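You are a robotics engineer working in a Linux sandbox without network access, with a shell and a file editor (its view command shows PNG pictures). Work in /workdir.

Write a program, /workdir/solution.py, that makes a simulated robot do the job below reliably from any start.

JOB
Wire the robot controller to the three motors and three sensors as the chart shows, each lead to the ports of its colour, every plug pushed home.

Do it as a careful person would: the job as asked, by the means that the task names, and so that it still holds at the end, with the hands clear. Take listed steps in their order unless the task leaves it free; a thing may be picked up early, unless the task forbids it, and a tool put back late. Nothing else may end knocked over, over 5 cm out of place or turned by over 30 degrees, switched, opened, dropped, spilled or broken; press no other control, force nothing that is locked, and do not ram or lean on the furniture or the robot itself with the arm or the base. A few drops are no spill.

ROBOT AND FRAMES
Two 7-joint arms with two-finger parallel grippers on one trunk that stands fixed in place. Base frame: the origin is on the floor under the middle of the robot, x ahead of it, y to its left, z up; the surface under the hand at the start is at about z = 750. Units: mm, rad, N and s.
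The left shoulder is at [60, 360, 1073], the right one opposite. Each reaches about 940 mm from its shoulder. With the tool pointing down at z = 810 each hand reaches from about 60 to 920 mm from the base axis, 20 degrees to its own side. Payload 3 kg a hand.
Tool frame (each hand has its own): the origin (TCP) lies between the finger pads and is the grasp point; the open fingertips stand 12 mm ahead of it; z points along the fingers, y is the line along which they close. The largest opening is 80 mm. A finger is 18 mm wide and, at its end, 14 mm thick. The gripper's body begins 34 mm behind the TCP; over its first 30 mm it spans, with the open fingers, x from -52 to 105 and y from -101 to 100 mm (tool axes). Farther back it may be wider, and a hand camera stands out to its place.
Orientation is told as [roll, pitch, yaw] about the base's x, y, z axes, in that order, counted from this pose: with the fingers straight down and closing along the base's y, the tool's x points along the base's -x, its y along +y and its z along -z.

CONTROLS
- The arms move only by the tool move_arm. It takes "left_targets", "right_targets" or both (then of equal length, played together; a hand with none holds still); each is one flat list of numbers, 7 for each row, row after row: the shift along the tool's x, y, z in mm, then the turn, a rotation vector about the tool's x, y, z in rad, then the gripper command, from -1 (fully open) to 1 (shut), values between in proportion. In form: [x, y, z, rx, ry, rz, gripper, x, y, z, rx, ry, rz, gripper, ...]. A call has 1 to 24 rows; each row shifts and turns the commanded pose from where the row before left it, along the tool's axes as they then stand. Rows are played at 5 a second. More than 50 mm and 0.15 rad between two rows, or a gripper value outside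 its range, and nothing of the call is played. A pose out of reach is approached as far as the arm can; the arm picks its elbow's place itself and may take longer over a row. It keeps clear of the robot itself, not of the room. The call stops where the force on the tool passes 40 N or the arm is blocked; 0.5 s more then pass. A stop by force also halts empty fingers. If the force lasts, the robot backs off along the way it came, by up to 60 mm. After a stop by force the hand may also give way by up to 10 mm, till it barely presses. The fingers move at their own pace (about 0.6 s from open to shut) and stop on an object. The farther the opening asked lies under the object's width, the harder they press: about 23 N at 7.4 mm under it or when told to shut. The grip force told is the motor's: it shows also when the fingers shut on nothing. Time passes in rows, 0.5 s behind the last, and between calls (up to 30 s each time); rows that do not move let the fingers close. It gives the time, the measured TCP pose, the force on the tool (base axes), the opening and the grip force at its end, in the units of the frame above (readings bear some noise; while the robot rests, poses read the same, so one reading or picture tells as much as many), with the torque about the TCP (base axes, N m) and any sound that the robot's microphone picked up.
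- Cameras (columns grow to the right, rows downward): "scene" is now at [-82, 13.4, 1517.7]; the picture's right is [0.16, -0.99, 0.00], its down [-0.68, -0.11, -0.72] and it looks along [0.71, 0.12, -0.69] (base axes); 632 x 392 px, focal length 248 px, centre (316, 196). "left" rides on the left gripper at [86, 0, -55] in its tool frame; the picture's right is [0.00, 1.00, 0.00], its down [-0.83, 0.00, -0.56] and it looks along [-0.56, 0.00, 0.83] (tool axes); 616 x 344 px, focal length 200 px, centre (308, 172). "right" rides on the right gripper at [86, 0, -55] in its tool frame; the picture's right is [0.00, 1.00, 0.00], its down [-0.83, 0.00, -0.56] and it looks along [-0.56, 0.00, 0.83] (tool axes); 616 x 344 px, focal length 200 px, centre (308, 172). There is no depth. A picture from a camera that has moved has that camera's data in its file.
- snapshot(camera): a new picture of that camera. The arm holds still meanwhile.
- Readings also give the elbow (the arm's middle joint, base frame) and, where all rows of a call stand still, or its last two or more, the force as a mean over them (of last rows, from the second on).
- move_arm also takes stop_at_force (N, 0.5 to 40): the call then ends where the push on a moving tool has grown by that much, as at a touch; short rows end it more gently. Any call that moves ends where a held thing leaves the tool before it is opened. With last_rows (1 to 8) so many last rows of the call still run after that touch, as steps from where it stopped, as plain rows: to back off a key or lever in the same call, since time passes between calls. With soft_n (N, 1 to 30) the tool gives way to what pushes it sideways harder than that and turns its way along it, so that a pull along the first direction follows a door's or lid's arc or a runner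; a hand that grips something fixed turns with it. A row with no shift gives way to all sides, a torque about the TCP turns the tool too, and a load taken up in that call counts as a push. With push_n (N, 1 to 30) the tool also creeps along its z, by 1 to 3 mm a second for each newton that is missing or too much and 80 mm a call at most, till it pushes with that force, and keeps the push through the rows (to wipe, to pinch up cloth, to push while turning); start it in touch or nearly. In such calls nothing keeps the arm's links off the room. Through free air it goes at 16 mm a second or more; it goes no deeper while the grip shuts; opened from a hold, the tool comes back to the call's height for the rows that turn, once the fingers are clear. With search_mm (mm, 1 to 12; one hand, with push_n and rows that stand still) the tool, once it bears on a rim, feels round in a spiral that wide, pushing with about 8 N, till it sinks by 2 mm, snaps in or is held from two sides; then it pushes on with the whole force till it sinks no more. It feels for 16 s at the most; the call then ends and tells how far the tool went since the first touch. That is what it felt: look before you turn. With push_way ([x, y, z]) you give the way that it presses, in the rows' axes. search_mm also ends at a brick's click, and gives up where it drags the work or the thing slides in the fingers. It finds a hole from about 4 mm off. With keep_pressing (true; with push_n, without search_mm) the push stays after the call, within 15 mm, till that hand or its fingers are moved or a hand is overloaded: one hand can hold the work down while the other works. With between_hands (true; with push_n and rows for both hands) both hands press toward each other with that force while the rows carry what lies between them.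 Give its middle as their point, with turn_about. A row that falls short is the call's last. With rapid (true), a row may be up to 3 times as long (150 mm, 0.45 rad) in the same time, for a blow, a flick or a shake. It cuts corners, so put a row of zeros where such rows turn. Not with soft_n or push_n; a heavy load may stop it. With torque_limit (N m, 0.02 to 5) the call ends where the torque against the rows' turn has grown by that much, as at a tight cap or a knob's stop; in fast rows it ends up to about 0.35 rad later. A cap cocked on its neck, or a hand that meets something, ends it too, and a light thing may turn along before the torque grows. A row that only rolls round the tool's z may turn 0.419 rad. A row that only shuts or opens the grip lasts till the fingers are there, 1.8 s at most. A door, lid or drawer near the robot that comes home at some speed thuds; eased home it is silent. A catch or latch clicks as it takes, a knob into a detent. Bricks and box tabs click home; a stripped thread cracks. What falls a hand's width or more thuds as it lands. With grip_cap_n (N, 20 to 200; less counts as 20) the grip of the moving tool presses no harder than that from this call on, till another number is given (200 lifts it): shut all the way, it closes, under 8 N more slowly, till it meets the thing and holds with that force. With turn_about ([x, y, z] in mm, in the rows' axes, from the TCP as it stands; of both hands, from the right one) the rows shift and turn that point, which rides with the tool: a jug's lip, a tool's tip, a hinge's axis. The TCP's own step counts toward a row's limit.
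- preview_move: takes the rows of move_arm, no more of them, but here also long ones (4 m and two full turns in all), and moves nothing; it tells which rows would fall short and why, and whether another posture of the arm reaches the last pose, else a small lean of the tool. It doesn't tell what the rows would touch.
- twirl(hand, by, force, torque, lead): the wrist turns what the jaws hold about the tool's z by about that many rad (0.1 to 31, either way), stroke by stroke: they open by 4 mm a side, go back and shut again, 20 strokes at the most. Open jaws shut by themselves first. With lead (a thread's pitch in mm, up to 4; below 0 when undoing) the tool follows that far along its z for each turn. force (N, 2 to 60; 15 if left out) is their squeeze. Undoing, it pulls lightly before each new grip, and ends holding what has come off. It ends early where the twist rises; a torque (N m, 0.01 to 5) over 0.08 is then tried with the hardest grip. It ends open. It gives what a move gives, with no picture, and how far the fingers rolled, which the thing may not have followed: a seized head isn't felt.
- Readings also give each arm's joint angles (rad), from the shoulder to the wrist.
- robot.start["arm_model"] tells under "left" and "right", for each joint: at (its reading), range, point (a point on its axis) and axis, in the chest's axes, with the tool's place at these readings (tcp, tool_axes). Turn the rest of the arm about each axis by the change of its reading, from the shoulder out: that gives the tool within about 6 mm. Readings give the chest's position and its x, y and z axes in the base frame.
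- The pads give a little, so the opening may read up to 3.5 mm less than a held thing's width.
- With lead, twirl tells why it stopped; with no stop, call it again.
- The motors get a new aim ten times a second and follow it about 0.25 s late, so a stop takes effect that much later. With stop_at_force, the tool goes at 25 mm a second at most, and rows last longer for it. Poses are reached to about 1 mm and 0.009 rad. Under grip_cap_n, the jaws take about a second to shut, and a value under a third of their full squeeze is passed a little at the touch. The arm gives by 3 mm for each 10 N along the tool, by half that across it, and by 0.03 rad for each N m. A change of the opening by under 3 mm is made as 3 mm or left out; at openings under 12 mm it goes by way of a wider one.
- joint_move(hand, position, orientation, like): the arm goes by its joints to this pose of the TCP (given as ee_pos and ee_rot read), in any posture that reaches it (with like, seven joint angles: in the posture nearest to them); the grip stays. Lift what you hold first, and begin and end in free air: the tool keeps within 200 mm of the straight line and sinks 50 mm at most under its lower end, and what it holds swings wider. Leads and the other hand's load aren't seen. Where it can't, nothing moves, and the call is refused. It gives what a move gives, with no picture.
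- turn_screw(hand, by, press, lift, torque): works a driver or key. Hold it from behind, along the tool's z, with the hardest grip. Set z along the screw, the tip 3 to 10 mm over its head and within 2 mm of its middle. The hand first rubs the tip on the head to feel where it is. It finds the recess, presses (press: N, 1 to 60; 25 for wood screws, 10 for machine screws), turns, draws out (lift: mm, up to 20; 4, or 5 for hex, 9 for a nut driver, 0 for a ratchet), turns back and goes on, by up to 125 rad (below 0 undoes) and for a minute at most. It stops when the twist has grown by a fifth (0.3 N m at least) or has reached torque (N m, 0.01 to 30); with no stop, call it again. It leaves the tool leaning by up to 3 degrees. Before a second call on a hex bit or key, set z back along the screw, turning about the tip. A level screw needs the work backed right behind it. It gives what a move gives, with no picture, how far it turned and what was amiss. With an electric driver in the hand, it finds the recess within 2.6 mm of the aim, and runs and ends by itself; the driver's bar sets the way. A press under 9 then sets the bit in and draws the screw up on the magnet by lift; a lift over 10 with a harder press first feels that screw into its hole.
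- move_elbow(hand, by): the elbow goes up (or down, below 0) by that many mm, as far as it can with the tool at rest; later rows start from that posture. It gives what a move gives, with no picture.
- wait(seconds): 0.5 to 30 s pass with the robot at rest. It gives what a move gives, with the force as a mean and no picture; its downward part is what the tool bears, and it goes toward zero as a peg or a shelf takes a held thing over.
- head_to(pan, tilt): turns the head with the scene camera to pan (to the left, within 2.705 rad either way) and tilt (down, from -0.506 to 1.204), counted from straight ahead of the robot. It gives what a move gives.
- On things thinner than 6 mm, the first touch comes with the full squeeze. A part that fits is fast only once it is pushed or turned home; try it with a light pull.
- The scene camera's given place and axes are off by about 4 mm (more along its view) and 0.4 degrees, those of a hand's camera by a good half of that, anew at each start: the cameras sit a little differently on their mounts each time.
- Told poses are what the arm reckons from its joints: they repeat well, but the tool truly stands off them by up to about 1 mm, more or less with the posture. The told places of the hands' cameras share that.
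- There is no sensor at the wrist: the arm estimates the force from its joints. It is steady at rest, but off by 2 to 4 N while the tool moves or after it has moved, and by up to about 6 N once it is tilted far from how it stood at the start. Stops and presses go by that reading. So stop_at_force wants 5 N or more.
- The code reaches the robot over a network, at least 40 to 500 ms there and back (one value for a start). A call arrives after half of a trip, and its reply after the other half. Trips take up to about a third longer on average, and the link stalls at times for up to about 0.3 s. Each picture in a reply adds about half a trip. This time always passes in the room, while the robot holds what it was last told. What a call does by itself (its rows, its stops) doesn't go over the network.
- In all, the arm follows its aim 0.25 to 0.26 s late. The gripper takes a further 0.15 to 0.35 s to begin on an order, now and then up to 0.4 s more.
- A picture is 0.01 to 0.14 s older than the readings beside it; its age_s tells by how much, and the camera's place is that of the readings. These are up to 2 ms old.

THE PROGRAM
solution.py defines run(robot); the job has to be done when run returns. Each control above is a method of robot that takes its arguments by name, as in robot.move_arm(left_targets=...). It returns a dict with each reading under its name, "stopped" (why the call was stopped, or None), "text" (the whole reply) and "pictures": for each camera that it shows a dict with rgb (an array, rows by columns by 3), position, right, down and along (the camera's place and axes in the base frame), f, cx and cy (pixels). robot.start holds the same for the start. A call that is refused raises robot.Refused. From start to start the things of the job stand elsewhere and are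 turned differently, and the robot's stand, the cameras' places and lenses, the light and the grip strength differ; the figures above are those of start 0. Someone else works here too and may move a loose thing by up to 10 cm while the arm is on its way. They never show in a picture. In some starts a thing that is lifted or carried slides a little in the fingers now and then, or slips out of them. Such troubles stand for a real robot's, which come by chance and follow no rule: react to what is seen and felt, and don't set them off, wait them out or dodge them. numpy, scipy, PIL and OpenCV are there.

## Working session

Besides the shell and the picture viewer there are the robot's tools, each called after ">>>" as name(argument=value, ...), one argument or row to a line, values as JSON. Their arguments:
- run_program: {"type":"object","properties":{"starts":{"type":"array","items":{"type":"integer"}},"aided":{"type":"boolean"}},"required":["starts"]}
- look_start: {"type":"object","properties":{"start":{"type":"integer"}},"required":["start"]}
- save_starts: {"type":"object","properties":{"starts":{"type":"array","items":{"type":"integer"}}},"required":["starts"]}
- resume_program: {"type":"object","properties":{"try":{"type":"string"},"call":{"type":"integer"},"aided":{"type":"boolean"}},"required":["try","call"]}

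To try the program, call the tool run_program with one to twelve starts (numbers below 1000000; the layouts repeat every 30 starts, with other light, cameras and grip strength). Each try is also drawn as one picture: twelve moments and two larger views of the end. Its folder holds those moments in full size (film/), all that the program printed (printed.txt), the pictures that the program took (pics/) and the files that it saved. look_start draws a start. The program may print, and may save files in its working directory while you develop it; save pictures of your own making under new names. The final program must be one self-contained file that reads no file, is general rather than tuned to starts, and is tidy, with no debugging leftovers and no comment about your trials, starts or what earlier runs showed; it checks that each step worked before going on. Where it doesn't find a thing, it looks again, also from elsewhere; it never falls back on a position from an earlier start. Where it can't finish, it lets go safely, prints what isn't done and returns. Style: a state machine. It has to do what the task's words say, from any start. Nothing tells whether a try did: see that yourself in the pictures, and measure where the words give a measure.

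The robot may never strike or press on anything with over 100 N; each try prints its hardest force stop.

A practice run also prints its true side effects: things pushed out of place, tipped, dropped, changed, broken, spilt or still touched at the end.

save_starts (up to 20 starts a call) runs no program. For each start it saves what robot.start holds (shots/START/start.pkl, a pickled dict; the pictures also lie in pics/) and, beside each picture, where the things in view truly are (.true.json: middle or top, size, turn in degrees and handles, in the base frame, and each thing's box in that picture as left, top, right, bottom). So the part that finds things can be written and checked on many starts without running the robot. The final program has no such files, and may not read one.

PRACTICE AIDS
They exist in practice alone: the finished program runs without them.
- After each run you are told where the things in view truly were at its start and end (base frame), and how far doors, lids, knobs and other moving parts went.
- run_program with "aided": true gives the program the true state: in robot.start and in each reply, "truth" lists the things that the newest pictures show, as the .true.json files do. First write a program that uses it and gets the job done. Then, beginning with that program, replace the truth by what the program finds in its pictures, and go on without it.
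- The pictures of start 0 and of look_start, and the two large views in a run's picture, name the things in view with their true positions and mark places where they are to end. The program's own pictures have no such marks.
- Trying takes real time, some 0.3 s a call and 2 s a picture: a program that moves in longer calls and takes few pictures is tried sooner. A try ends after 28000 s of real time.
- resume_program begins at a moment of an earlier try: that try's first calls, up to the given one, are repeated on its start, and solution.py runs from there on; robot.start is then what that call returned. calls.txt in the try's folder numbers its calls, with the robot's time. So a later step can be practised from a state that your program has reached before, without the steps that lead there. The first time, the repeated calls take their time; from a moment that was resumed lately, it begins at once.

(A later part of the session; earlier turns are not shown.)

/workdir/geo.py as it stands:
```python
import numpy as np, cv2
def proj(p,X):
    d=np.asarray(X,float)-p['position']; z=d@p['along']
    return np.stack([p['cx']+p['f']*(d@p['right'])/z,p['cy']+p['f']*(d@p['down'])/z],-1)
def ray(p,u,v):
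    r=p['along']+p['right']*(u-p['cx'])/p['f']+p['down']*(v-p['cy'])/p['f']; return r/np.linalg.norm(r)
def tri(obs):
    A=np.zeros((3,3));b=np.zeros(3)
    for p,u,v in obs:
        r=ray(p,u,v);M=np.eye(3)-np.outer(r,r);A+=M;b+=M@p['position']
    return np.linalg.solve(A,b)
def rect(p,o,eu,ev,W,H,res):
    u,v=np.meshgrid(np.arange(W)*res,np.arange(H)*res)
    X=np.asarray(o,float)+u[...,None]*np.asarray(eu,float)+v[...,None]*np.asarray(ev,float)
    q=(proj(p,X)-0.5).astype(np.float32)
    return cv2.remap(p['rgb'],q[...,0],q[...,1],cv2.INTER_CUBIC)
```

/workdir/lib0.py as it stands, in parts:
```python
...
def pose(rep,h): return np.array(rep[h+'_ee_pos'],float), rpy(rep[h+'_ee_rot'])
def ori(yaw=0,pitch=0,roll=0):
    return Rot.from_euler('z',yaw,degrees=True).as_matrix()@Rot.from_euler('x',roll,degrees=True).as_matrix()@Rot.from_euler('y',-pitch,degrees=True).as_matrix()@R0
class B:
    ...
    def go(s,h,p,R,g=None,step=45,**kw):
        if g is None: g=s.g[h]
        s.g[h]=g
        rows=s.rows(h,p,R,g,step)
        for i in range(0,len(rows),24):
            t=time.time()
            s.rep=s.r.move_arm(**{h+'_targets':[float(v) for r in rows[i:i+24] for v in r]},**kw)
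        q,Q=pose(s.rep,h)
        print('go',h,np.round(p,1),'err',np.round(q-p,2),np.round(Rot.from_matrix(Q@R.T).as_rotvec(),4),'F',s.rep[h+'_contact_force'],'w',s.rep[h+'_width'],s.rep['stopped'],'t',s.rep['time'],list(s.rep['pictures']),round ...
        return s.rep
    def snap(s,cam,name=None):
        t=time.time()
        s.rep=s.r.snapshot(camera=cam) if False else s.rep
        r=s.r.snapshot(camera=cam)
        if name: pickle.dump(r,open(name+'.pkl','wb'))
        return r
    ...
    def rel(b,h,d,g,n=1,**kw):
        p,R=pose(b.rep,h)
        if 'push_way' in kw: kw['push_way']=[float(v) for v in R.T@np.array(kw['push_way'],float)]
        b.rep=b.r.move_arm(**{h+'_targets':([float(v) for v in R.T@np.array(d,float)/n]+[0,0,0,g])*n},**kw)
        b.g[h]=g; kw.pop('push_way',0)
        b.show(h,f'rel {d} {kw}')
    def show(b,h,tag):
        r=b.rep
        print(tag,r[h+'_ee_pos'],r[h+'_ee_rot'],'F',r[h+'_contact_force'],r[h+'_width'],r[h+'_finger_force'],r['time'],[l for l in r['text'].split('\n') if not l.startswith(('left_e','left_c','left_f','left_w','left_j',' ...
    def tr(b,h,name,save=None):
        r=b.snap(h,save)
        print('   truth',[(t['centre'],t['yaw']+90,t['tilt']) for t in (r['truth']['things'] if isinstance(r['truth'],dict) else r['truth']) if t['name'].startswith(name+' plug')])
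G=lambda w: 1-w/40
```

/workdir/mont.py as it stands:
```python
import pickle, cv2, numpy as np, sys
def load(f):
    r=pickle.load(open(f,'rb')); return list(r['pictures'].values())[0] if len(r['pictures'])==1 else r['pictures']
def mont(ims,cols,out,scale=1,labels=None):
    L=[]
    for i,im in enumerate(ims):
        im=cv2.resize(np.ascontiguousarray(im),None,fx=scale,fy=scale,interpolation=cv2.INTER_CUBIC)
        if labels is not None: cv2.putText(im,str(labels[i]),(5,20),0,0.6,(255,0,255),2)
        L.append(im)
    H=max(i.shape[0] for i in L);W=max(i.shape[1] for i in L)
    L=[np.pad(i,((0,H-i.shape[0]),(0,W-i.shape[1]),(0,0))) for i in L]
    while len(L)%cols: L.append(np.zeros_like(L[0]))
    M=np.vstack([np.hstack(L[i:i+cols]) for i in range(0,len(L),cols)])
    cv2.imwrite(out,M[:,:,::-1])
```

```bash
cd /workdir; grep -n "" runs/008_start0/calls.txt | sed -n '8,12p;38,44p' | tr '\n' ';'
cat > /tmp/body.py <<'E'
def run(robot):
    b=B(robot); h='left'; PT=18
    p0,Ra=pose(b.rep,h)
    motor=b.rep['left_width']>16
    home=np.array([779.5,123.0-0.4,804.0]) if motor else np.array([779.3,88.8,802.7])
    nose=np.array([26,0,-8.5])
    cur=[p0,Ra]
    def go(p,R,step=45,**kw):
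        rows=b.rows(h,p,R,1,step,frm=cur)
        b.rep=robot.move_arm(left_targets=[float(v) for r in rows for v in r],**kw)
        cur[:]=[np.array(p,float),R]
        if b.rep['stopped']: cur[:]=pose(b.rep,h)
        return b.rep
    for dy,dz,yaw,pit,roll in [(0,0,0,0,0),(1.2,0,0,0,0),(-1.2,0,0,0,0),(2,0,0,0,0),(-2,0,0,0,0),(0,1.2,0,0,0),(0,-1.2,0,0,0),(0,2,0,0,0),(0,-2,0,0,0),(3,0,0,0,0),(0,3,0,0,0),(0,0,5,0,0),(0,0,0,5,0),(0,0,0,-5,0),(0,0,0,0,6),(0,0,0,0,12),(0,0,0,0,0)]:
        R=ori(yaw,PT+pit,roll); D=R@ori(0,PT).T
        P=home+nose+[0,dy,dz]-D@nose
        go(P-[14,0,0],R); r=b.rep
        e=pose(r,h)[0]-cur[0]
        out=[]
        for x in (-6,-1,3,7):
            r=go(P+[x,0,0],R,2.0)
            out.append((round(r['left_ee_pos'][0]-P[0],1),r['left_contact_force'],'snap' in r['text']))
            if r['left_contact_force'][0]<-22: break
        print((dy,dz,yaw,pit,roll),e.round(1),out)
        o=[]
        for x in (-5,-8,-14):
            r=go(P+[x,0,0],R,3); o.append((round(r['left_ee_pos'][0]-P[0],1),r['left_contact_force'][0],[l for l in r['text'].split('\n') if 'heard' in l]))
        print('      out',o,r['left_width'])
    b.tr(h,'blue motor'); b.tr(h,'red sensor')
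E
cat lib0.py /tmp/body.py > solution.py
```

```text
8:8 9.7 s move_arm;9:9 11.1 s move_arm;10:10 11.3 s snapshot;11:11 12.3 s move_arm;12:12 12.6 s snapshot;38:38 39.9 s snapshot;39:39 41.1 s move_arm;40:40 42.6 s move_arm;41:41 42.8 s snapshot;42:42 44.0 s move_arm;43:43 44.2 s snapshot;44:44 45.4 s move_arm;
```

>>> resume_program(
  try="runs/008_start0",
  call=41,
  aided=true,
)

```text
start 0: the program ran to its end; ended at 201 s after 131 calls; force stops 0; side effects: rw z motor lead controller is still touched; picture: runs/009_start0/film.png
truly, at the start (base frame, mm): red motor lead middle [607.0, 486.0, 753.0]; red motor plug middle [732.0, 463.0, 757.0], turned -111.0 degrees; red motor plug middle [717.0, 422.0, 757.0], turned -111.0 degrees; yellow motor lead middle [563.0, 355.0, 753.0]; yellow motor plug middle [685.0, 322.0, 757.0], turned -115.0 degrees; yellow motor plug middle [667.0, 282.0, 757.0], turned -115.0 degrees; blue motor lead middle [557.0, 213.0, 753.0]; blue motor plug middle [680.0, 180.0, 757.0], turned -115.0 degrees; blue motor plug middle [661.0, 140.0, 757.0], turned -115.0 degrees; red sensor lead middle [618.0, 26.0, 753.0]; red sensor plug middle [731.0, 85.0, 757.0], turned -73.0 degrees; red sensor plug middle [744.0, 43.0, 757.0], turned -73.0 degrees; yellow sensor lead middle [577.0, -117.0, 756.0]; yellow sensor plug middle [688.0, -56.0, 758.0], turned -66.0 degrees; yellow sensor plug middle [701.0, -93.0, 758.0], turned -70.0 degrees; blue sensor lead middle [579.0, -112.0, 754.0]
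truly, at the end (base frame, mm): red motor lead middle [607.0, 486.0, 753.0]; red motor plug middle [732.0, 463.0, 757.0], turned -111.0 degrees; red motor plug middle [717.0, 422.0, 757.0], turned -111.0 degrees; yellow motor lead middle [563.0, 355.0, 753.0]; yellow motor plug middle [685.0, 322.0, 757.0], turned -115.0 degrees; yellow motor plug middle [667.0, 282.0, 757.0], turned -115.0 degrees; blue motor lead middle [635.0, 150.0, 759.0]; blue motor plug middle [758.0, 122.0, 794.0], turned -90.0 degrees; blue motor plug middle [715.0, 56.0, 757.0], turned -127.0 degrees; red sensor lead middle [651.0, 64.0, 763.0]; red sensor plug middle [780.0, 88.0, 795.0], turned -89.0 degrees; red sensor plug middle [769.0, 38.0, 757.0], turned -84.0 degrees; yellow sensor lead middle [577.0, -117.0, 756.0]; yellow sensor plug middle [688.0, -56.0, 758.0], turned -66.0 degrees; yellow sensor plug middle [701.0, -93.0, 758.0], turned -70.0 degrees; blue sensor lead middle [579.0, -112.0, 754.0]
, 4.5], True)]
      out [(np.float64(-5.8), 4.8, []), (np.float64(-9.7), 1.3, ['heard: pop']), (np.float64(-15.2), 1.3, [])] 17.5
(0, 3, 0, 0, 0) [-1.6  0.3 -0.3] [(np.float64(-9.5), [-5.2, 2.0, 3.2], False), (np.float64(-9.4), [-20.8, 4.4, 5.4], False), (np.float64(-8.2), [-29.7, 4.5, 5.9], False)]
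      out [(np.float64(-8.0), -2.8, []), (np.float64(-9.3), 1.1, []), (np.float64(-15.5), 0.5, [])] 17.3
(0, 0, 5, 0, 0) [-1.6  0.8 -0.8] [(np.float64(-8.0), [0.4, 1.4, 2.6], False), (np.float64(-5.0), [-5.6, 4.9, -0.2], False), (np.float64(-4.1), [-16.6, 5.9, 2.0], False), (np.float64(-2.9), [-26.7, 8.9, 4.8], False)]
      out [(np.float64(-3.7), 8.0, []), (np.float64(-9.2), 2.8, []), (np.float64(-14.8), 1.9, [])] 17.3
(0, 0, 0, 5, 0) [-1.5  0.8 -0.4] [(np.float64(-7.5), [-0.1, -0.5, -1.5], False), (np.float64(-5.3), [-9.2, 1.9, 0.6], False), (np.float64(-4.4), [-16.9, 2.2, 0.0], False), (np.float64(-3.9), [-31.5, 5.3, 4.8], False)]
      out [(np.float64(-4.0), 8.9, []), (np.float64(-9.9), 1.8, []), (np.float64(-15.9), 2.8, [])] 17.3
(0, 0, 0, -5, 0) [-1.4 -0.1 -1.4] [(np.float64(-7.6), [0.0, 0.0, 0.7], False), (np.float64(-4.7), [-4.1, 1.1, 0.1], False), (np.float64(-2.1), [-9.2, 0.9, 1.2], False), (np.float64(1.9), [-7.1, 0.9, -0.7], True)]
      out [(np.float64(-7.1), -1.5, ['heard: pop']), (np.float64(-9.6), 1.5, []), (np.float64(-16.3), 0.2, [])] 17.3
(0, 0, 0, 0, 6) [-1.9 -0.  -1.1] [(np.float64(-7.9), [1.7, -1.5, 1.8], False), (np.float64(-6.0), [-8.7, -0.4, 1.5], False), (np.float64(-5.8), [-21.1, 0.9, 3.9], False), (np.float64(-5.1), [-31.5, 3.9, 5.8], False)]
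      out [(np.float64(-6.8), 2.0, []), (np.float64(-10.3), 2.6, []), (np.float64(-16.3), 2.8, [])] 17.5
(0, 0, 0, 0, 12) [-2.5  0.2 -0.4] [(np.float64(-8.3), [1.6, -0.8, 0.1], False), (np.float64(-5.5), [-6.1, 0.1, 1.3], False), (np.float64(-5.4), [-18.7, 1.5, 3.6], False), (np.float64(-4.1), [-25.2, 2.7, 3.5], False)]
      out [(np.float64(-7.2), 1.4, []), (np.float64(-10.9), 2.1, []), (np.float64(-16.4), 3.0, [])] 17.3
(0, 0, 0, 0, 0) [-3.1  0.4 -1.7] [(np.float64(-8.7), [1.9, -0.6, 1.8], False), (np.float64(-4.2), [1.6, -0.4, 1.5], False), (np.float64(-3.8), [-12.3, 2.4, 1.8], False), (np.float64(-3.8), [-24.0, 3.0, 4.1], False)]
      out [(np.float64(-7.5), 3.1, []), (np.float64(-10.7), 1.7, []), (np.float64(-17.0), 2.5, [])] 17.3
   truth [([758.0, 122.0, 794.0], 0.0, 101), ([715.0, 56.0, 757.0], -37.0, 90)]
   truth [([780.0, 88.0, 795.0], 1.0, 90), ([769.0, 38.0, 757.0], 6.0, 90)]
```

```bash
cd /workdir; cat runs/009_start0/printed.txt | sed 's/np.float64//g; s/False/-/g' | cut -c1-260
```

```text
(0, 0, 0, 0, 0) [ 0.7 -0.3  0.5] [((-8.6), [-9.9, 1.1, 3.3], -), ((-4.2), [-12.3, 1.6, 2.9], -), ((0.0), [-10.6, 3.5, 3.1], True), ((0.1), [-22.7, 5.2, 6.2], -)]
      out [((-2.1), 9.7, []), ((-6.9), 4.3, []), ((-13.4), 2.1, ['heard: pop'])] 17.5
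(1.2, 0, 0, 0, 0) [ 0.2  0.2 -0.4] [((-7.2), [-2.6, 2.3, 4.2], -), ((-4.8), [-11.0, 1.7, 5.1], -), ((0.0), [-9.6, 0.4, 4.1], True), ((0.0), [-21.0, 2.1, 7.4], -)]
      out [((-1.8), 11.4, []), ((-6.9), 5.9, []), ((-13.4), 1.5, ['heard: pop'])] 17.5
(-1.2, 0, 0, 0, 0) [ 0.  -0.1  0. ] [((-8.9), [-10.4, 1.8, 3.4], -), ((-4.4), [-14.3, 5.4, 5.0], -), ((-0.1), [-10.8, 2.9, 1.5], True), ((0.0), [-25.3, 5.2, 5.8], -)]
      out [((-2.0), 10.6, []), ((-6.6), 4.5, []), ((-13.7), 2.6, ['heard: pop'])] 17.5
(2, 0, 0, 0, 0) [-0.7  0.5 -0.5] [((-7.5), [-1.5, -0.6, 1.0], -), ((-4.9), [-7.7, 1.7, 2.1], -), ((-0.2), [-7.1, -0.7, 2.8], True), ((0.1), [-20.1, 1.5, 5.2], -)]
      out [((-2.7), 12.2, []), ((-8.6), 1.1, ['heard: pop']), ((-14.2), -0.3, [])] 17.5
(-2, 0, 0, 0, 0) [ 0.2  0.1 -0.1] [((-9.9), [-9.3, 1.9, 4.6], -), ((-9.8), [-24.8, 4.3, 7.9], -)]
      out [((-9.8), -15.4, []), ((-9.9), -5.0, []), ((-14.6), 0.8, [])] 17.5
(0, 1.2, 0, 0, 0) [-1.   0.3 -0.8] [((-8.6), [-3.5, -1.2, 0.1], -), ((-5.1), [-7.9, 1.4, 1.4], -), ((-0.2), [-8.5, 1.2, 2.3], True), ((0.2), [-19.7, 4.3, 5.5], -)]
      out [((-3.3), 10.8, []), ((-9.5), 0.7, ['heard: pop']), ((-14.3), 3.3, [])] 17.5
(0, -1.2, 0, 0, 0) [-0.3  0.3 -0.4] [((-8.5), [-3.9, 0.0, 5.4], -), ((-5.0), [-8.8, 1.6, 6.8], -), ((-0.3), [-7.1, 2.9, 6.1], True), ((0.0), [-17.9, 3.6, 8.2], -)]
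      out [((-3.0), 11.5, []), ((-9.4), 1.5, ['heard: pop']), ((-15.8), 1.3, [])] 17.5
(0, 2, 0, 0, 0) [-1.6  0.2 -0.9] [((-9.8), [-8.2, 1.0, 2.5], -), ((-9.6), [-24.2, 3.9, 5.3], -)]
      out [((-9.6), -12.2, []), ((-9.7), -1.9, []), ((-15.7), 3.7, [])] 17.5
(0, -2, 0, 0, 0) [-1.6  0.2 -0.3] [((-9.8), [-6.8, 0.3, 4.7], -), ((-9.7), [-23.4, 3.5, 9.3], -)]
      out [((-9.8), -9.0, []), ((-9.8), -0.7, []), ((-15.0), 2.1, [])] 17.5
(3, 0, 0, 0, 0) [-1.5  0.3 -0.6] [((-9.9), [-4.3, 1.0, 2.1], -), ((-5.2), [-8.2, -1.7, 2.8], -), ((-1.2), [-8.6, -3.6, 2.5], -), ((0.5), [-16.2, -1.8, 4.5], True)]
      out [((-5.8), 4.8, []), ((-9.7), 1.3, ['heard: pop']), ((-15.2), 1.3, [])] 17.5
(0, 3, 0, 0, 0) [-1.6  0.3 -0.3] [((-9.5), [-5.2, 2.0, 3.2], -), ((-9.4), [-20.8, 4.4, 5.4], -), ((-8.2), [-29.7, 4.5, 5.9], -)]
      out [((-8.0), -2.8, []), ((-9.3), 1.1, []), ((-15.5), 0.5, [])] 17.3
(0, 0, 5, 0, 0) [-1.6  0.8 -0.8] [((-8.0), [0.4, 1.4, 2.6], -), ((-5.0), [-5.6, 4.9, -0.2], -), ((-4.1), [-16.6, 5.9, 2.0], -), ((-2.9), [-26.7, 8.9, 4.8], -)]
      out [((-3.7), 8.0, []), ((-9.2), 2.8, []), ((-14.8), 1.9, [])] 17.3
(0, 0, 0, 5, 0) [-1.5  0.8 -0.4] [((-7.5), [-0.1, -0.5, -1.5], -), ((-5.3), [-9.2, 1.9, 0.6], -), ((-4.4), [-16.9, 2.2, 0.0], -), ((-3.9), [-31.5, 5.3, 4.8], -)]
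      out [((-4.0), 8.9, []), ((-9.9), 1.8, []), ((-15.9), 2.8, [])] 17.3
(0, 0, 0, -5, 0) [-1.4 -0.1 -1.4] [((-7.6), [0.0, 0.0, 0.7], -), ((-4.7), [-4.1, 1.1, 0.1], -), ((-2.1), [-9.2, 0.9, 1.2], -), ((1.9), [-7.1, 0.9, -0.7], True)]
      out [((-7.1), -1.5, ['heard: pop']), ((-9.6), 1.5, []), ((-16.3), 0.2, [])] 17.3
(0, 0, 0, 0, 6) [-1.9 -0.  -1.1] [((-7.9), [1.7, -1.5, 1.8], -), ((-6.0), [-8.7, -0.4, 1.5], -), ((-5.8), [-21.1, 0.9, 3.9], -), ((-5.1), [-31.5, 3.9, 5.8], -)]
      out [((-6.8), 2.0, []), ((-10.3), 2.6, []), ((-16.3), 2.8, [])] 17.5
(0, 0, 0, 0, 12) [-2.5  0.2 -0.4] [((-8.3), [1.6, -0.8, 0.1], -), ((-5.5), [-6.1, 0.1, 1.3], -), ((-5.4), [-18.7, 1.5, 3.6], -), ((-4.1), [-25.2, 2.7, 3.5], -)]
      out [((-7.2), 1.4, []), ((-10.9), 2.1, []), ((-16.4), 3.0, [])] 17.3
(0, 0, 0, 0, 0) [-3.1  0.4 -1.7] [((-8.7), [1.9, -0.6, 1.8], -), ((-4.2), [1.6, -0.4, 1.5], -), ((-3.8), [-12.3, 2.4, 1.8], -), ((-3.8), [-24.0, 3.0, 4.1], -)]
      out [((-7.5), 3.1, []), ((-10.7), 1.7, []), ((-17.0), 2.5, [])] 17.3
   truth [([758.0, 122.0, 794.0], 0.0, 101), ([715.0, 56.0, 757.0], -37.0, 90)]
   truth [([780.0, 88.0, 795.0], 1.0, 90), ([769.0, 38.0, 757.0], 6.0, 90)]
```

```bash
cd /workdir
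python3 - <<'E'
from mont import *
ims=[];lab=[]
for s in [0,3,7,13,22,25]:
    d=pickle.load(open(f'shots/{s}/start.pkl','rb'))
    for c in ['left','right']:
        im=d['pictures'][c]['rgb'][::-1,::-1]
        ims.append(np.hstack([im[30:125,165:245],im[30:125,371:451]])); lab.append(f'{s}{c}')
mont(ims,3,'v/a.png',3.5,lab)
E
```

```text
(no output)
```

View /workdir/v/a.png

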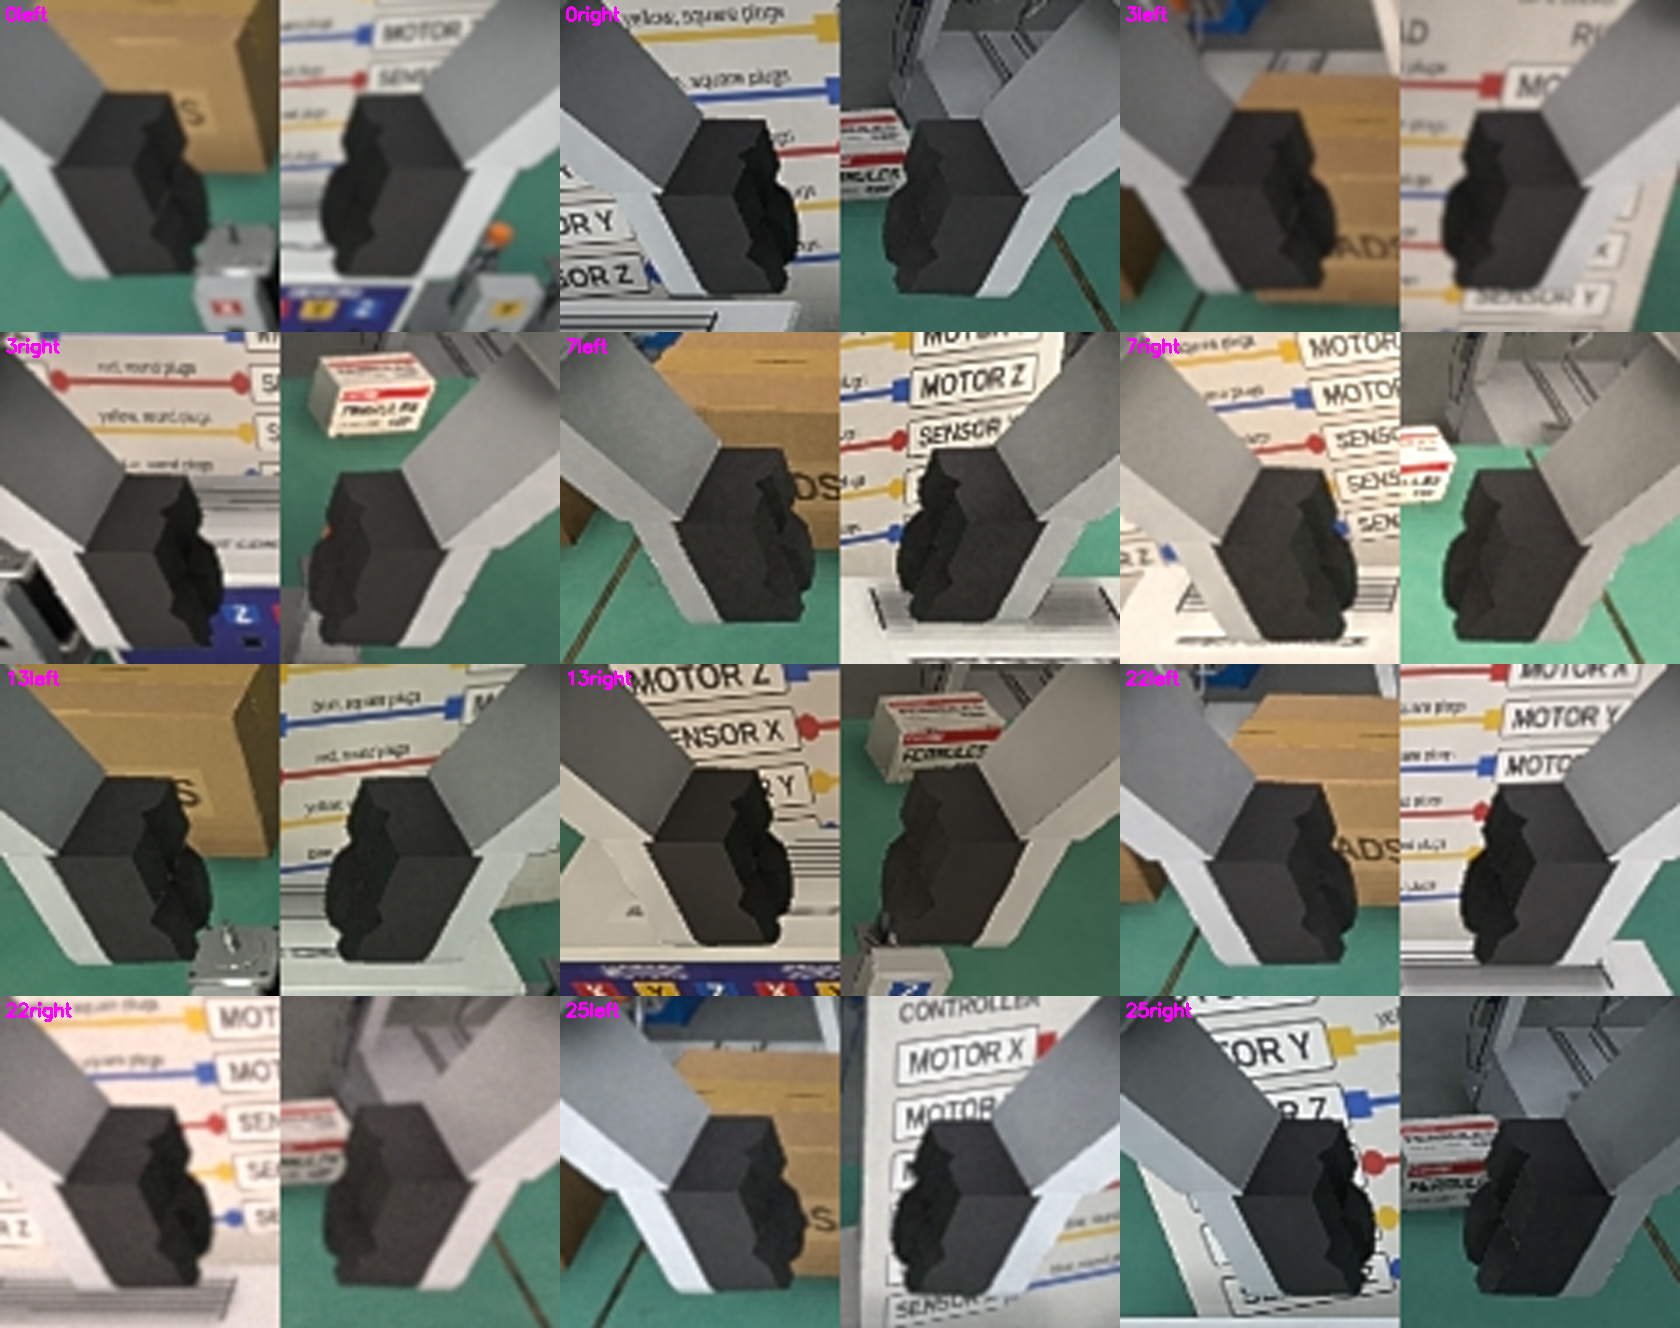

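```bash
cd /workdir; python3 - <<'E'
from mont import *; from geo import *
import json
rows={k:[] for k in ['table','red','yellow','blue','pad','white']}
for s in range(30):
    d=pickle.load(open(f'shots/{s}/start.pkl','rb'))
    for c in ['left','right']:
        p=d['pictures'][c]; im=p['rgb'].astype(float)
        g=(im[...,1]>im[...,0]*1.25)&(im[...,1]>im[...,2]*0.9)
        tab=np.median(im[g],0)
        rows['table'].append((tab,tab))
        rows['pad'].append((np.median(im[240:250,205:213].reshape(-1,3),0),tab))
        for t in json.load(open(f'shots/{s}/pics/000_{c}.true.json'))['things']:
            if 'motor plug' in t['name'] and 'box' in t:
                q=proj(p,np.array(t['centre'])+[0,0,5]).astype(int)
                if 5<q[0]<610 and 5<q[1]<220: rows[t['name'].split()[0]].append((np.median(im[q[1]-1:q[1]+2,q[0]-1:q[0]+2].reshape(-1,3),0),tab))
np.set_printoptions(precision=2,suppress=True,linewidth=200)
for k,v in rows.items():
    if not v: continue
    a=np.array([x[0] for x in v]);t=np.array([x[1] for x in v])
    f=lambda a:np.stack([np.log((a[:,0]+8)/(a[:,1]+8)),np.log((a[:,2]+8)/(a[:,1]+8))],1)
    pc=[2,10,50,90,98]
    print(k,len(v),'rgb',np.percentile(a,[2,50,98],axis=0).tolist())
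    print('   abs',np.percentile(f(a),pc,axis=0).T.tolist().__repr__()[:0],np.percentile(f(a),pc,axis=0).T[0],np.percentile(f(a),pc,axis=0).T[1])
    print('   rel',np.percentile(f(a)-f(t),pc,axis=0).T[0],np.percentile(f(a)-f(t),pc,axis=0).T[1],'bright',np.percentile(a.max(1)/t[:,1],pc))
E
```

```text
table 60 rgb [[59.18, 100.36, 83.36], [75.5, 125.0, 106.0], [96.82, 159.82, 135.82]]
   abs  [-0.53 -0.51 -0.48 -0.43 -0.41] [-0.23 -0.21 -0.15 -0.09 -0.06]
   rel [0. 0. 0. 0. 0.] [0. 0. 0. 0. 0.] bright [1. 1. 1. 1. 1.]
red 109 rgb [[129.32, 32.0, 25.32], [171.0, 50.0, 44.0], [210.52, 91.72000000000011, 60.84]]
   abs  [0.48 1.05 1.15 1.24 1.29] [-0.21 -0.18 -0.11 -0.04 -0.02]
   rel [0.98 1.54 1.63 1.71 1.72] [-0.04  0.02  0.05  0.07  0.09] bright [0.97 1.21 1.36 1.5  1.67]
yellow 120 rgb [[171.38, 130.38, 8.379999999999999], [203.5, 163.5, 30.5], [252.62, 205.62, 54.58000000000004]]
   abs  [0.13 0.18 0.22 0.27 0.29] [-2.24 -1.81 -1.47 -1.31 -1.1 ]
   rel [0.65 0.68 0.7  0.72 0.73] [-2.02 -1.66 -1.34 -1.17 -0.95] bright [1.37 1.53 1.64 1.77 1.87]
blue 120 rgb [[34.0, 65.0, 128.38], [45.0, 81.0, 160.0], [63.24000000000001, 106.72000000000003, 203.86]]
   abs  [-0.61 -0.59 -0.53 -0.44 -0.4 ] [0.53 0.56 0.63 0.69 0.73]
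   rel [-0.13 -0.11 -0.04  0.03  0.05] [0.69 0.74 0.78 0.81 0.82] bright [1.11 1.17 1.27 1.36 1.45]
pad 60 rgb [[35.0, 34.36, 32.18], [53.0, 53.0, 50.5], [77.46000000000001, 76.82, 74.46000000000001]]
   abs  [-0.09 -0.03  0.    0.06  0.07] [-0.12 -0.09 -0.04  0.01  0.05]
   rel [0.45 0.46 0.48 0.5  0.52] [0.09 0.1  0.11 0.12 0.13] bright [0.29 0.31 0.44 0.53 0.55]
```

```bash
cd /workdir; ls runs/008_start0/pics | head -20 | tr '\n' ' '; python3 - <<'E'
from mont import *; from geo import *; from lib0 import *
r=pickle.load(open('runs/008_start0/red3.pkl','rb')); print(r.keys())
M=[]
for s in range(30):
    d=pickle.load(open(f'shots/{s}/start.pkl','rb'))
    for c in ['left','right']:
        p=d['pictures'][c]; t,R=pose(d,c)
        M.append(np.r_[R.T@(p['position']-t),R.T@p['along'],R.T@p['right']])
M=np.array(M); np.set_printoptions(precision=4,suppress=True,linewidth=200); print(M.mean(0),M.std(0))
E
```

```text
000_left.json 000_left.png 000_right.json 000_right.png 000_scene.json 000_scene.png 006_left.json 006_left.png 008_left.json 008_left.png 012_left.json 012_left.png 014_left.json 014_left.png 028_left.json 028_left.png 034_left.json 034_left.png 038_left.json 038_left.png dict_keys(['stopped', 'text', 'taken', 'truth', 'pictures'])
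[ 85.669    0.0429 -54.7886  -0.5622  -0.0002   0.827   -0.0002   1.       0.0001] [0.3964 0.3938 0.1577 0.001  0.0009 0.0007 0.0011 0.     0.0009]
```

```bash
cd /workdir; cat > /tmp/body.py <<'E'
def run(robot):
    b=B(robot)
    out=[]
    def S(h,tag):
        r=b.snap(h)
        out.append(dict(tag=tag,hand=h,pic=r['pictures'][h],truth=r.get('truth'),read={k:v for k,v in b.rep.items() if k not in('pictures','truth','text')}))
    b.go('right',[450,-480,1050],ori(0,0))
    for h,sg in (('left',1),('right',-1)):
        for y in (340,110):
            b.go(h,[660,sg*y,930],ori(0,-15)); S(h,'top')
        for y in (60,330):
            b.go(h,[620,sg*y,900],ori(0,15)); S(h,'rig')
        b.go(h,[560,sg*330,900],ori(0,-30)); S(h,'cal')
        b.go(h,[560,sg*330,900],ori(0,-30),g=G(20)); b.rel(h,[0,0,0],G(20),3); S(h,'cal')
        b.go(h,[450,sg*480,1050],ori(0,0))
    pickle.dump(out,open('survey.pkl','wb'))
E
cat lib0.py /tmp/body.py > solution.py; sed -i "s/^        print('go'/        0 and print('go'/; s/^        print(tag/        0 and print(tag/" solution.py
```

```text
(no output)
```

>>> run_program(
  starts=[1,2,12,23,25],
  aided=true,
)

```text
start 1: the program ran to its end; ended at 44 s after 29 calls; force stops 0; side effects: none; picture: runs/010_start1/film.png
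truly, at the start (base frame, mm): red motor lead middle [588.0, 371.0, 753.0]; red motor plug middle [713.0, 352.0, 757.0], turned -109.0 degrees; red motor plug middle [699.0, 310.0, 757.0], turned -109.0 degrees; yellow motor lead middle [572.0, 292.0, 753.0]; yellow motor plug middle [692.0, 251.0, 757.0], turned -119.0 degrees; yellow motor plug middle [670.0, 212.0, 757.0], turned -119.0 degrees; blue motor lead middle [613.0, 193.0, 753.0]; blue motor plug middle [740.0, 171.0, 757.0], turned -117.0 degrees; blue motor plug middle [720.0, 131.0, 757.0], turned -117.0 degrees; red sensor lead middle [598.0, 46.0, 753.0]; red sensor plug middle [722.0, 77.0, 757.0], turned -85.0 degrees; red sensor plug middle [725.0, 34.0, 757.0], turned -85.0 degrees; yellow sensor lead middle [595.0, -94.0, 753.0]; yellow sensor plug middle [709.0, -36.0, 757.0], turned -73.0 degrees; yellow sensor plug middle [722.0, -78.0, 757.0], turned -73.0 degrees; blue sensor lead middle [613.0, -247.0, 753.0]
truly, at the end (base frame, mm): red motor lead middle [588.0, 371.0, 753.0]; red motor plug middle [713.0, 352.0, 757.0], turned -109.0 degrees; red motor plug middle [699.0, 310.0, 757.0], turned -109.0 degrees; yellow motor lead middle [572.0, 292.0, 753.0]; yellow motor plug middle [692.0, 251.0, 757.0], turned -119.0 degrees; yellow motor plug middle [670.0, 212.0, 757.0], turned -119.0 degrees; blue motor lead middle [613.0, 193.0, 753.0]; blue motor plug middle [740.0, 171.0, 757.0], turned -117.0 degrees; blue motor plug middle [720.0, 131.0, 757.0], turned -117.0 degrees; red sensor lead middle [598.0, 46.0, 753.0]; red sensor plug middle [722.0, 77.0, 757.0], turned -85.0 degrees; red sensor plug middle [725.0, 34.0, 757.0], turned -85.0 degrees; yellow sensor lead middle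 [595.0, -94.0, 753.0]; yellow sensor plug middle [709.0, -36.0, 757.0], turned -73.0 degrees; yellow sensor plug middle [722.0, -78.0, 757.0], turned -73.0 degrees; blue sensor lead middle [613.0, -247.0, 753.0]

start 2: the program ran to its end; ended at 36 s after 29 calls; force stops 0; side effects: none; picture: runs/010_start2/film.png
truly, at the start (base frame, mm): red motor lead middle [525.0, 314.0, 754.0]; red motor plug middle [654.0, 339.0, 757.0], turned -92.0 degrees; red motor plug middle [646.0, 292.0, 758.0], turned -86.0 degrees; yellow motor lead middle [558.0, 252.0, 754.0]; yellow motor plug middle [682.0, 234.0, 757.0], turned -108.0 degrees; yellow motor plug middle [671.0, 191.0, 757.0], turned -110.0 degrees; blue motor lead middle [571.0, 5.0, 757.0]; blue motor plug middle [670.0, 87.0, 757.0], turned -57.0 degrees; blue motor plug middle [686.0, 51.0, 759.0], turned -57.0 degrees; red sensor lead middle [529.0, -55.0, 755.0]; red sensor plug middle [643.0, 8.0, 758.0], turned -70.0 degrees; red sensor plug middle [657.0, -48.0, 758.0], turned -76.0 degrees; yellow sensor lead middle [621.0, -37.0, 754.0]; yellow sensor plug middle [748.0, -46.0, 757.0], turned -106.0 degrees; yellow sensor plug middle [737.0, -88.0, 757.0], turned -105.0 degrees; blue sensor lead middle [564.0, -279.0, 753.0]
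truly, at the end (base frame, mm): red motor lead middle [525.0, 314.0, 754.0]; red motor plug middle [654.0, 339.0, 757.0], turned -92.0 degrees; red motor plug middle [646.0, 292.0, 758.0], turned -86.0 degrees; yellow motor lead middle [558.0, 252.0, 754.0]; yellow motor plug middle [682.0, 234.0, 757.0], turned -108.0 degrees; yellow motor plug middle [671.0, 191.0, 757.0], turned -110.0 degrees; blue motor lead middle [571.0, 5.0, 757.0]; blue motor plug middle [670.0, 87.0, 757.0], turned -57.0 degrees; blue motor plug middle [686.0, 51.0, 759.0], turned -57.0 degrees; red sensor lead middle [529.0, -55.0, 755.0]; red sensor plug middle [643.0, 8.0, 758.0], turned -70.0 degrees; red sensor plug middle [657.0, -48.0, 758.0], turned -76.0 degrees; yellow sensor lead middle [621.0, -37.0, 754.0]; yellow sensor plug middle [748.0, -46.0, 757.0], turned -106.0 degrees; yellow sensor plug middle [737.0, -88.0, 757.0], turned -105.0 degrees; blue sensor lead middle [564.0, -279.0, 753.0]

start 12: the program ran to its end; ended at 30 s after 29 calls; force stops 0; side effects: none; picture: runs/010_start12/film.png
truly, at the start (base frame, mm): red motor lead middle [579.0, 378.0, 753.0]; red motor plug middle [696.0, 330.0, 757.0], turned -123.0 degrees; red motor plug middle [673.0, 293.0, 757.0], turned -123.0 degrees; yellow motor lead middle [513.0, 55.0, 757.0]; yellow motor plug middle [597.0, 150.0, 758.0], turned 145.0 degrees; yellow motor plug middle [615.0, 116.0, 758.0], turned 110.0 degrees; blue motor lead middle [572.0, 64.0, 753.0]; blue motor plug middle [697.0, 43.0, 757.0], turned -109.0 degrees; blue motor plug middle [682.0, 2.0, 757.0], turned -109.0 degrees; red sensor lead middle [529.0, -157.0, 753.0]; red sensor plug middle [643.0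, -100.0, 757.0], turned -73.0 degrees; red sensor plug middle [655.0, -142.0, 757.0], turned -73.0 degrees; yellow sensor lead middle [503.0, -280.0, 753.0]; yellow sensor plug middle [610.0, -211.0, 757.0], turned -67.0 degrees; yellow sensor plug middle [627.0, -252.0, 757.0], turned -67.0 degrees; blue sensor lead middle [535.0, -358.0, 753.0]
truly, at the end (base frame, mm): red motor lead middle [579.0, 378.0, 753.0]; red motor plug middle [696.0, 330.0, 757.0], turned -123.0 degrees; red motor plug middle [673.0, 293.0, 757.0], turned -123.0 degrees; yellow motor lead middle [513.0, 55.0, 757.0]; yellow motor plug middle [597.0, 150.0, 758.0], turned 145.0 degrees; yellow motor plug middle [615.0, 116.0, 758.0], turned 110.0 degrees; blue motor lead middle [572.0, 64.0, 753.0]; blue motor plug middle [697.0, 43.0, 757.0], turned -109.0 degrees; blue motor plug middle [682.0, 2.0, 757.0], turned -109.0 degrees; red sensor lead middle [529.0, -157.0, 753.0]; red sensor plug middle [643.0, -100.0, 757.0], turned -73.0 degrees; red sensor plug middle [655.0, -142.0, 757.0], turned -73.0 degrees; yellow sensor lead middle [503.0, -280.0, 753.0]; yellow sensor plug middle [610.0, -211.0, 757.0], turned -67.0 degrees; yellow sensor plug middle [627.0, -252.0, 757.0], turned -67.0 degrees; blue sensor lead middle [535.0, -358.0, 753.0]

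start 23: the program ran to its end; ended at 41 s after 29 calls; force stops 0; side effects: none; picture: runs/010_start23/film.png
truly, at the start (base frame, mm): red motor lead middle [568.0, 338.0, 753.0]; red motor plug middle [693.0, 313.0, 757.0], turned -111.0 degrees; red motor plug middle [677.0, 272.0, 757.0], turned -111.0 degrees; yellow motor lead middle [630.0, 119.0, 753.0]; yellow motor plug middle [747.0, 142.0, 757.0], turned -76.0 degrees; yellow motor plug middle [758.0, 99.0, 757.0], turned -76.0 degrees; blue motor lead middle [576.0, 21.0, 753.0]; blue motor plug middle [688.0, 80.0, 757.0], turned -72.0 degrees; blue motor plug middle [702.0, 38.0, 757.0], turned -72.0 degrees; red sensor lead middle [614.0, -60.0, 753.0]; red sensor plug middle [739.0, -32.0, 757.0], turned -87.0 degrees; red sensor plug middle [741.0, -76.0, 757.0], turned -87.0 degrees; yellow sensor lead middle [607.0, -152.0, 753.0]; yellow sensor plug middle [735.0, -149.0, 757.0], turned -98.0 degrees; yellow sensor plug middle [728.0, -192.0, 757.0], turned -98.0 degrees; blue sensor lead middle [488.0, -362.0, 753.0]
truly, at the end (base frame, mm): red motor lead middle [568.0, 338.0, 753.0]; red motor plug middle [693.0, 313.0, 757.0], turned -111.0 degrees; red motor plug middle [677.0, 272.0, 757.0], turned -111.0 degrees; yellow motor lead middle [630.0, 119.0, 753.0]; yellow motor plug middle [747.0, 142.0, 757.0], turned -76.0 degrees; yellow motor plug middle [758.0, 99.0, 757.0], turned -76.0 degrees; blue motor lead middle [576.0, 21.0, 753.0]; blue motor plug middle [688.0, 80.0, 757.0], turned -72.0 degrees; blue motor plug middle [702.0, 38.0, 757.0], turned -72.0 degrees; red sensor lead middle [614.0, -60.0, 753.0]; red sensor plug middle [739.0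, -32.0, 757.0], turned -87.0 degrees; red sensor plug middle [741.0, -76.0, 757.0], turned -87.0 degrees; yellow sensor lead middle [607.0, -152.0, 753.0]; yellow sensor plug middle [735.0, -149.0, 757.0], turned -98.0 degrees; yellow sensor plug middle [728.0, -192.0, 757.0], turned -98.0 degrees; blue sensor lead middle [488.0, -362.0, 753.0]

start 25: the program ran to its end; ended at 34 s after 29 calls; force stops 0; side effects: none; picture: runs/010_start25/film.png
truly, at the start (base frame, mm): red motor lead middle [370.0, 115.0, 753.0]; red motor plug middle [476.0, 186.0, 757.0], turned -67.0 degrees; red motor plug middle [494.0, 145.0, 757.0], turned -67.0 degrees; yellow motor lead middle [508.0, 172.0, 757.0]; yellow motor plug middle [627.0, 129.0, 757.0], turned -122.0 degrees; yellow motor plug middle [603.0, 92.0, 757.0], turned -122.0 degrees; blue motor lead middle [448.0, -78.0, 753.0]; blue motor plug middle [574.0, -64.0, 757.0], turned -94.0 degrees; blue motor plug middle [571.0, -108.0, 757.0], turned -94.0 degrees; red sensor lead middle [531.0, -161.0, 753.0]; red sensor plug middle [656.0, -136.0, 757.0], turned -89.0 degrees; red sensor plug middle [657.0, -180.0, 757.0], turned -89.0 degrees; yellow sensor lead middle [430.0, -215.0, 753.0]; yellow sensor plug middle [558.0, -217.0, 757.0], turned -101.0 degrees; yellow sensor plug middle [550.0, -260.0, 757.0], turned -101.0 degrees; blue sensor lead middle [519.0, -472.0, 753.0]
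truly, at the end (base frame, mm): red motor lead middle [370.0, 115.0, 753.0]; red motor plug middle [476.0, 186.0, 757.0], turned -67.0 degrees; red motor plug middle [494.0, 145.0, 757.0], turned -67.0 degrees; yellow motor lead middle [508.0, 172.0, 757.0]; yellow motor plug middle [627.0, 129.0, 757.0], turned -122.0 degrees; yellow motor plug middle [603.0, 92.0, 757.0], turned -122.0 degrees; blue motor lead middle [448.0, -78.0, 753.0]; blue motor plug middle [574.0, -64.0, 757.0], turned -94.0 degrees; blue motor plug middle [571.0, -108.0, 757.0], turned -94.0 degrees; red sensor lead middle [531.0, -161.0, 753.0]; red sensor plug middle [656.0, -136.0, 757.0], turned -89.0 degrees; red sensor plug middle [657.0, -180.0, 757.0], turned -89.0 degrees; yellow sensor lead middle [430.0, -215.0, 753.0]; yellow sensor plug middle [558.0, -217.0, 757.0], turned -101.0 degrees; yellow sensor plug middle [550.0, -260.0, 757.0], turned -101.0 degrees; blue sensor lead middle [519.0, -472.0, 753.0]
```

```bash
cd /workdir; ls runs
```

```text
003_start0
004_start0
005_start0
006_start0
007_start0
008_start0
009_start0
010_start1
010_start12
010_start2
010_start23
010_start25
```

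```bash
cd /workdir; python3 - <<'E'
from mont import *; from lib0 import *
np.set_printoptions(precision=3,suppress=True,linewidth=200)
S=pickle.load(open('runs/010_start12/survey.pkl','rb'))
mont([o['pic']['rgb'][::-1,::-1] for o in S[:9]],3,'v/a.png',1,[o['tag'] for o in S])
for s in (12,25):
  S=pickle.load(open(f'runs/010_start{s}/survey.pkl','rb'))
  for o in S[::2]:
    p=o['pic'];t,R=pose(o['read'],o['hand']); print(o['hand'],R.T@(p['position']-t),R.T@p['along'],o['read'][o['hand']+'_width'],p['age_s'])
E
```

```text
left [ 85.918  -0.334 -54.57 ] [-0.561  0.002  0.828] 80.0 0.088
left [ 86.117  -0.315 -54.859] [-0.56   0.001  0.828] 80.0 0.097
left [ 85.688   0.015 -54.545] [-0.561  0.001  0.828] 80.0 0.082
right [ 85.242   0.636 -54.476] [-0.561  0.001  0.828] 80.0 0.069
right [ 85.676   0.715 -54.432] [-0.56   0.001  0.828] 80.0 0.078
right [ 85.371   0.613 -55.28 ] [-0.56   0.002  0.829] 80.0 0.069
left [ 85.427   0.337 -54.676] [-0.561 -0.001  0.828] 80.0 0.025
left [ 85.094  -0.219 -54.42 ] [-0.561  0.001  0.828] 80.0 0.038
left [ 85.321  -0.102 -54.865] [-0.56  -0.001  0.828] 80.0 0.024
right [ 85.592  -0.564 -54.805] [-0.561 -0.001  0.828] 80.0 0.024
right [ 85.769   0.19  -55.194] [-0.561  0.001  0.828] 80.0 0.027
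right [ 85.742  -0.43  -54.872] [-0.562 -0.001  0.827] 80.0 0.025
```

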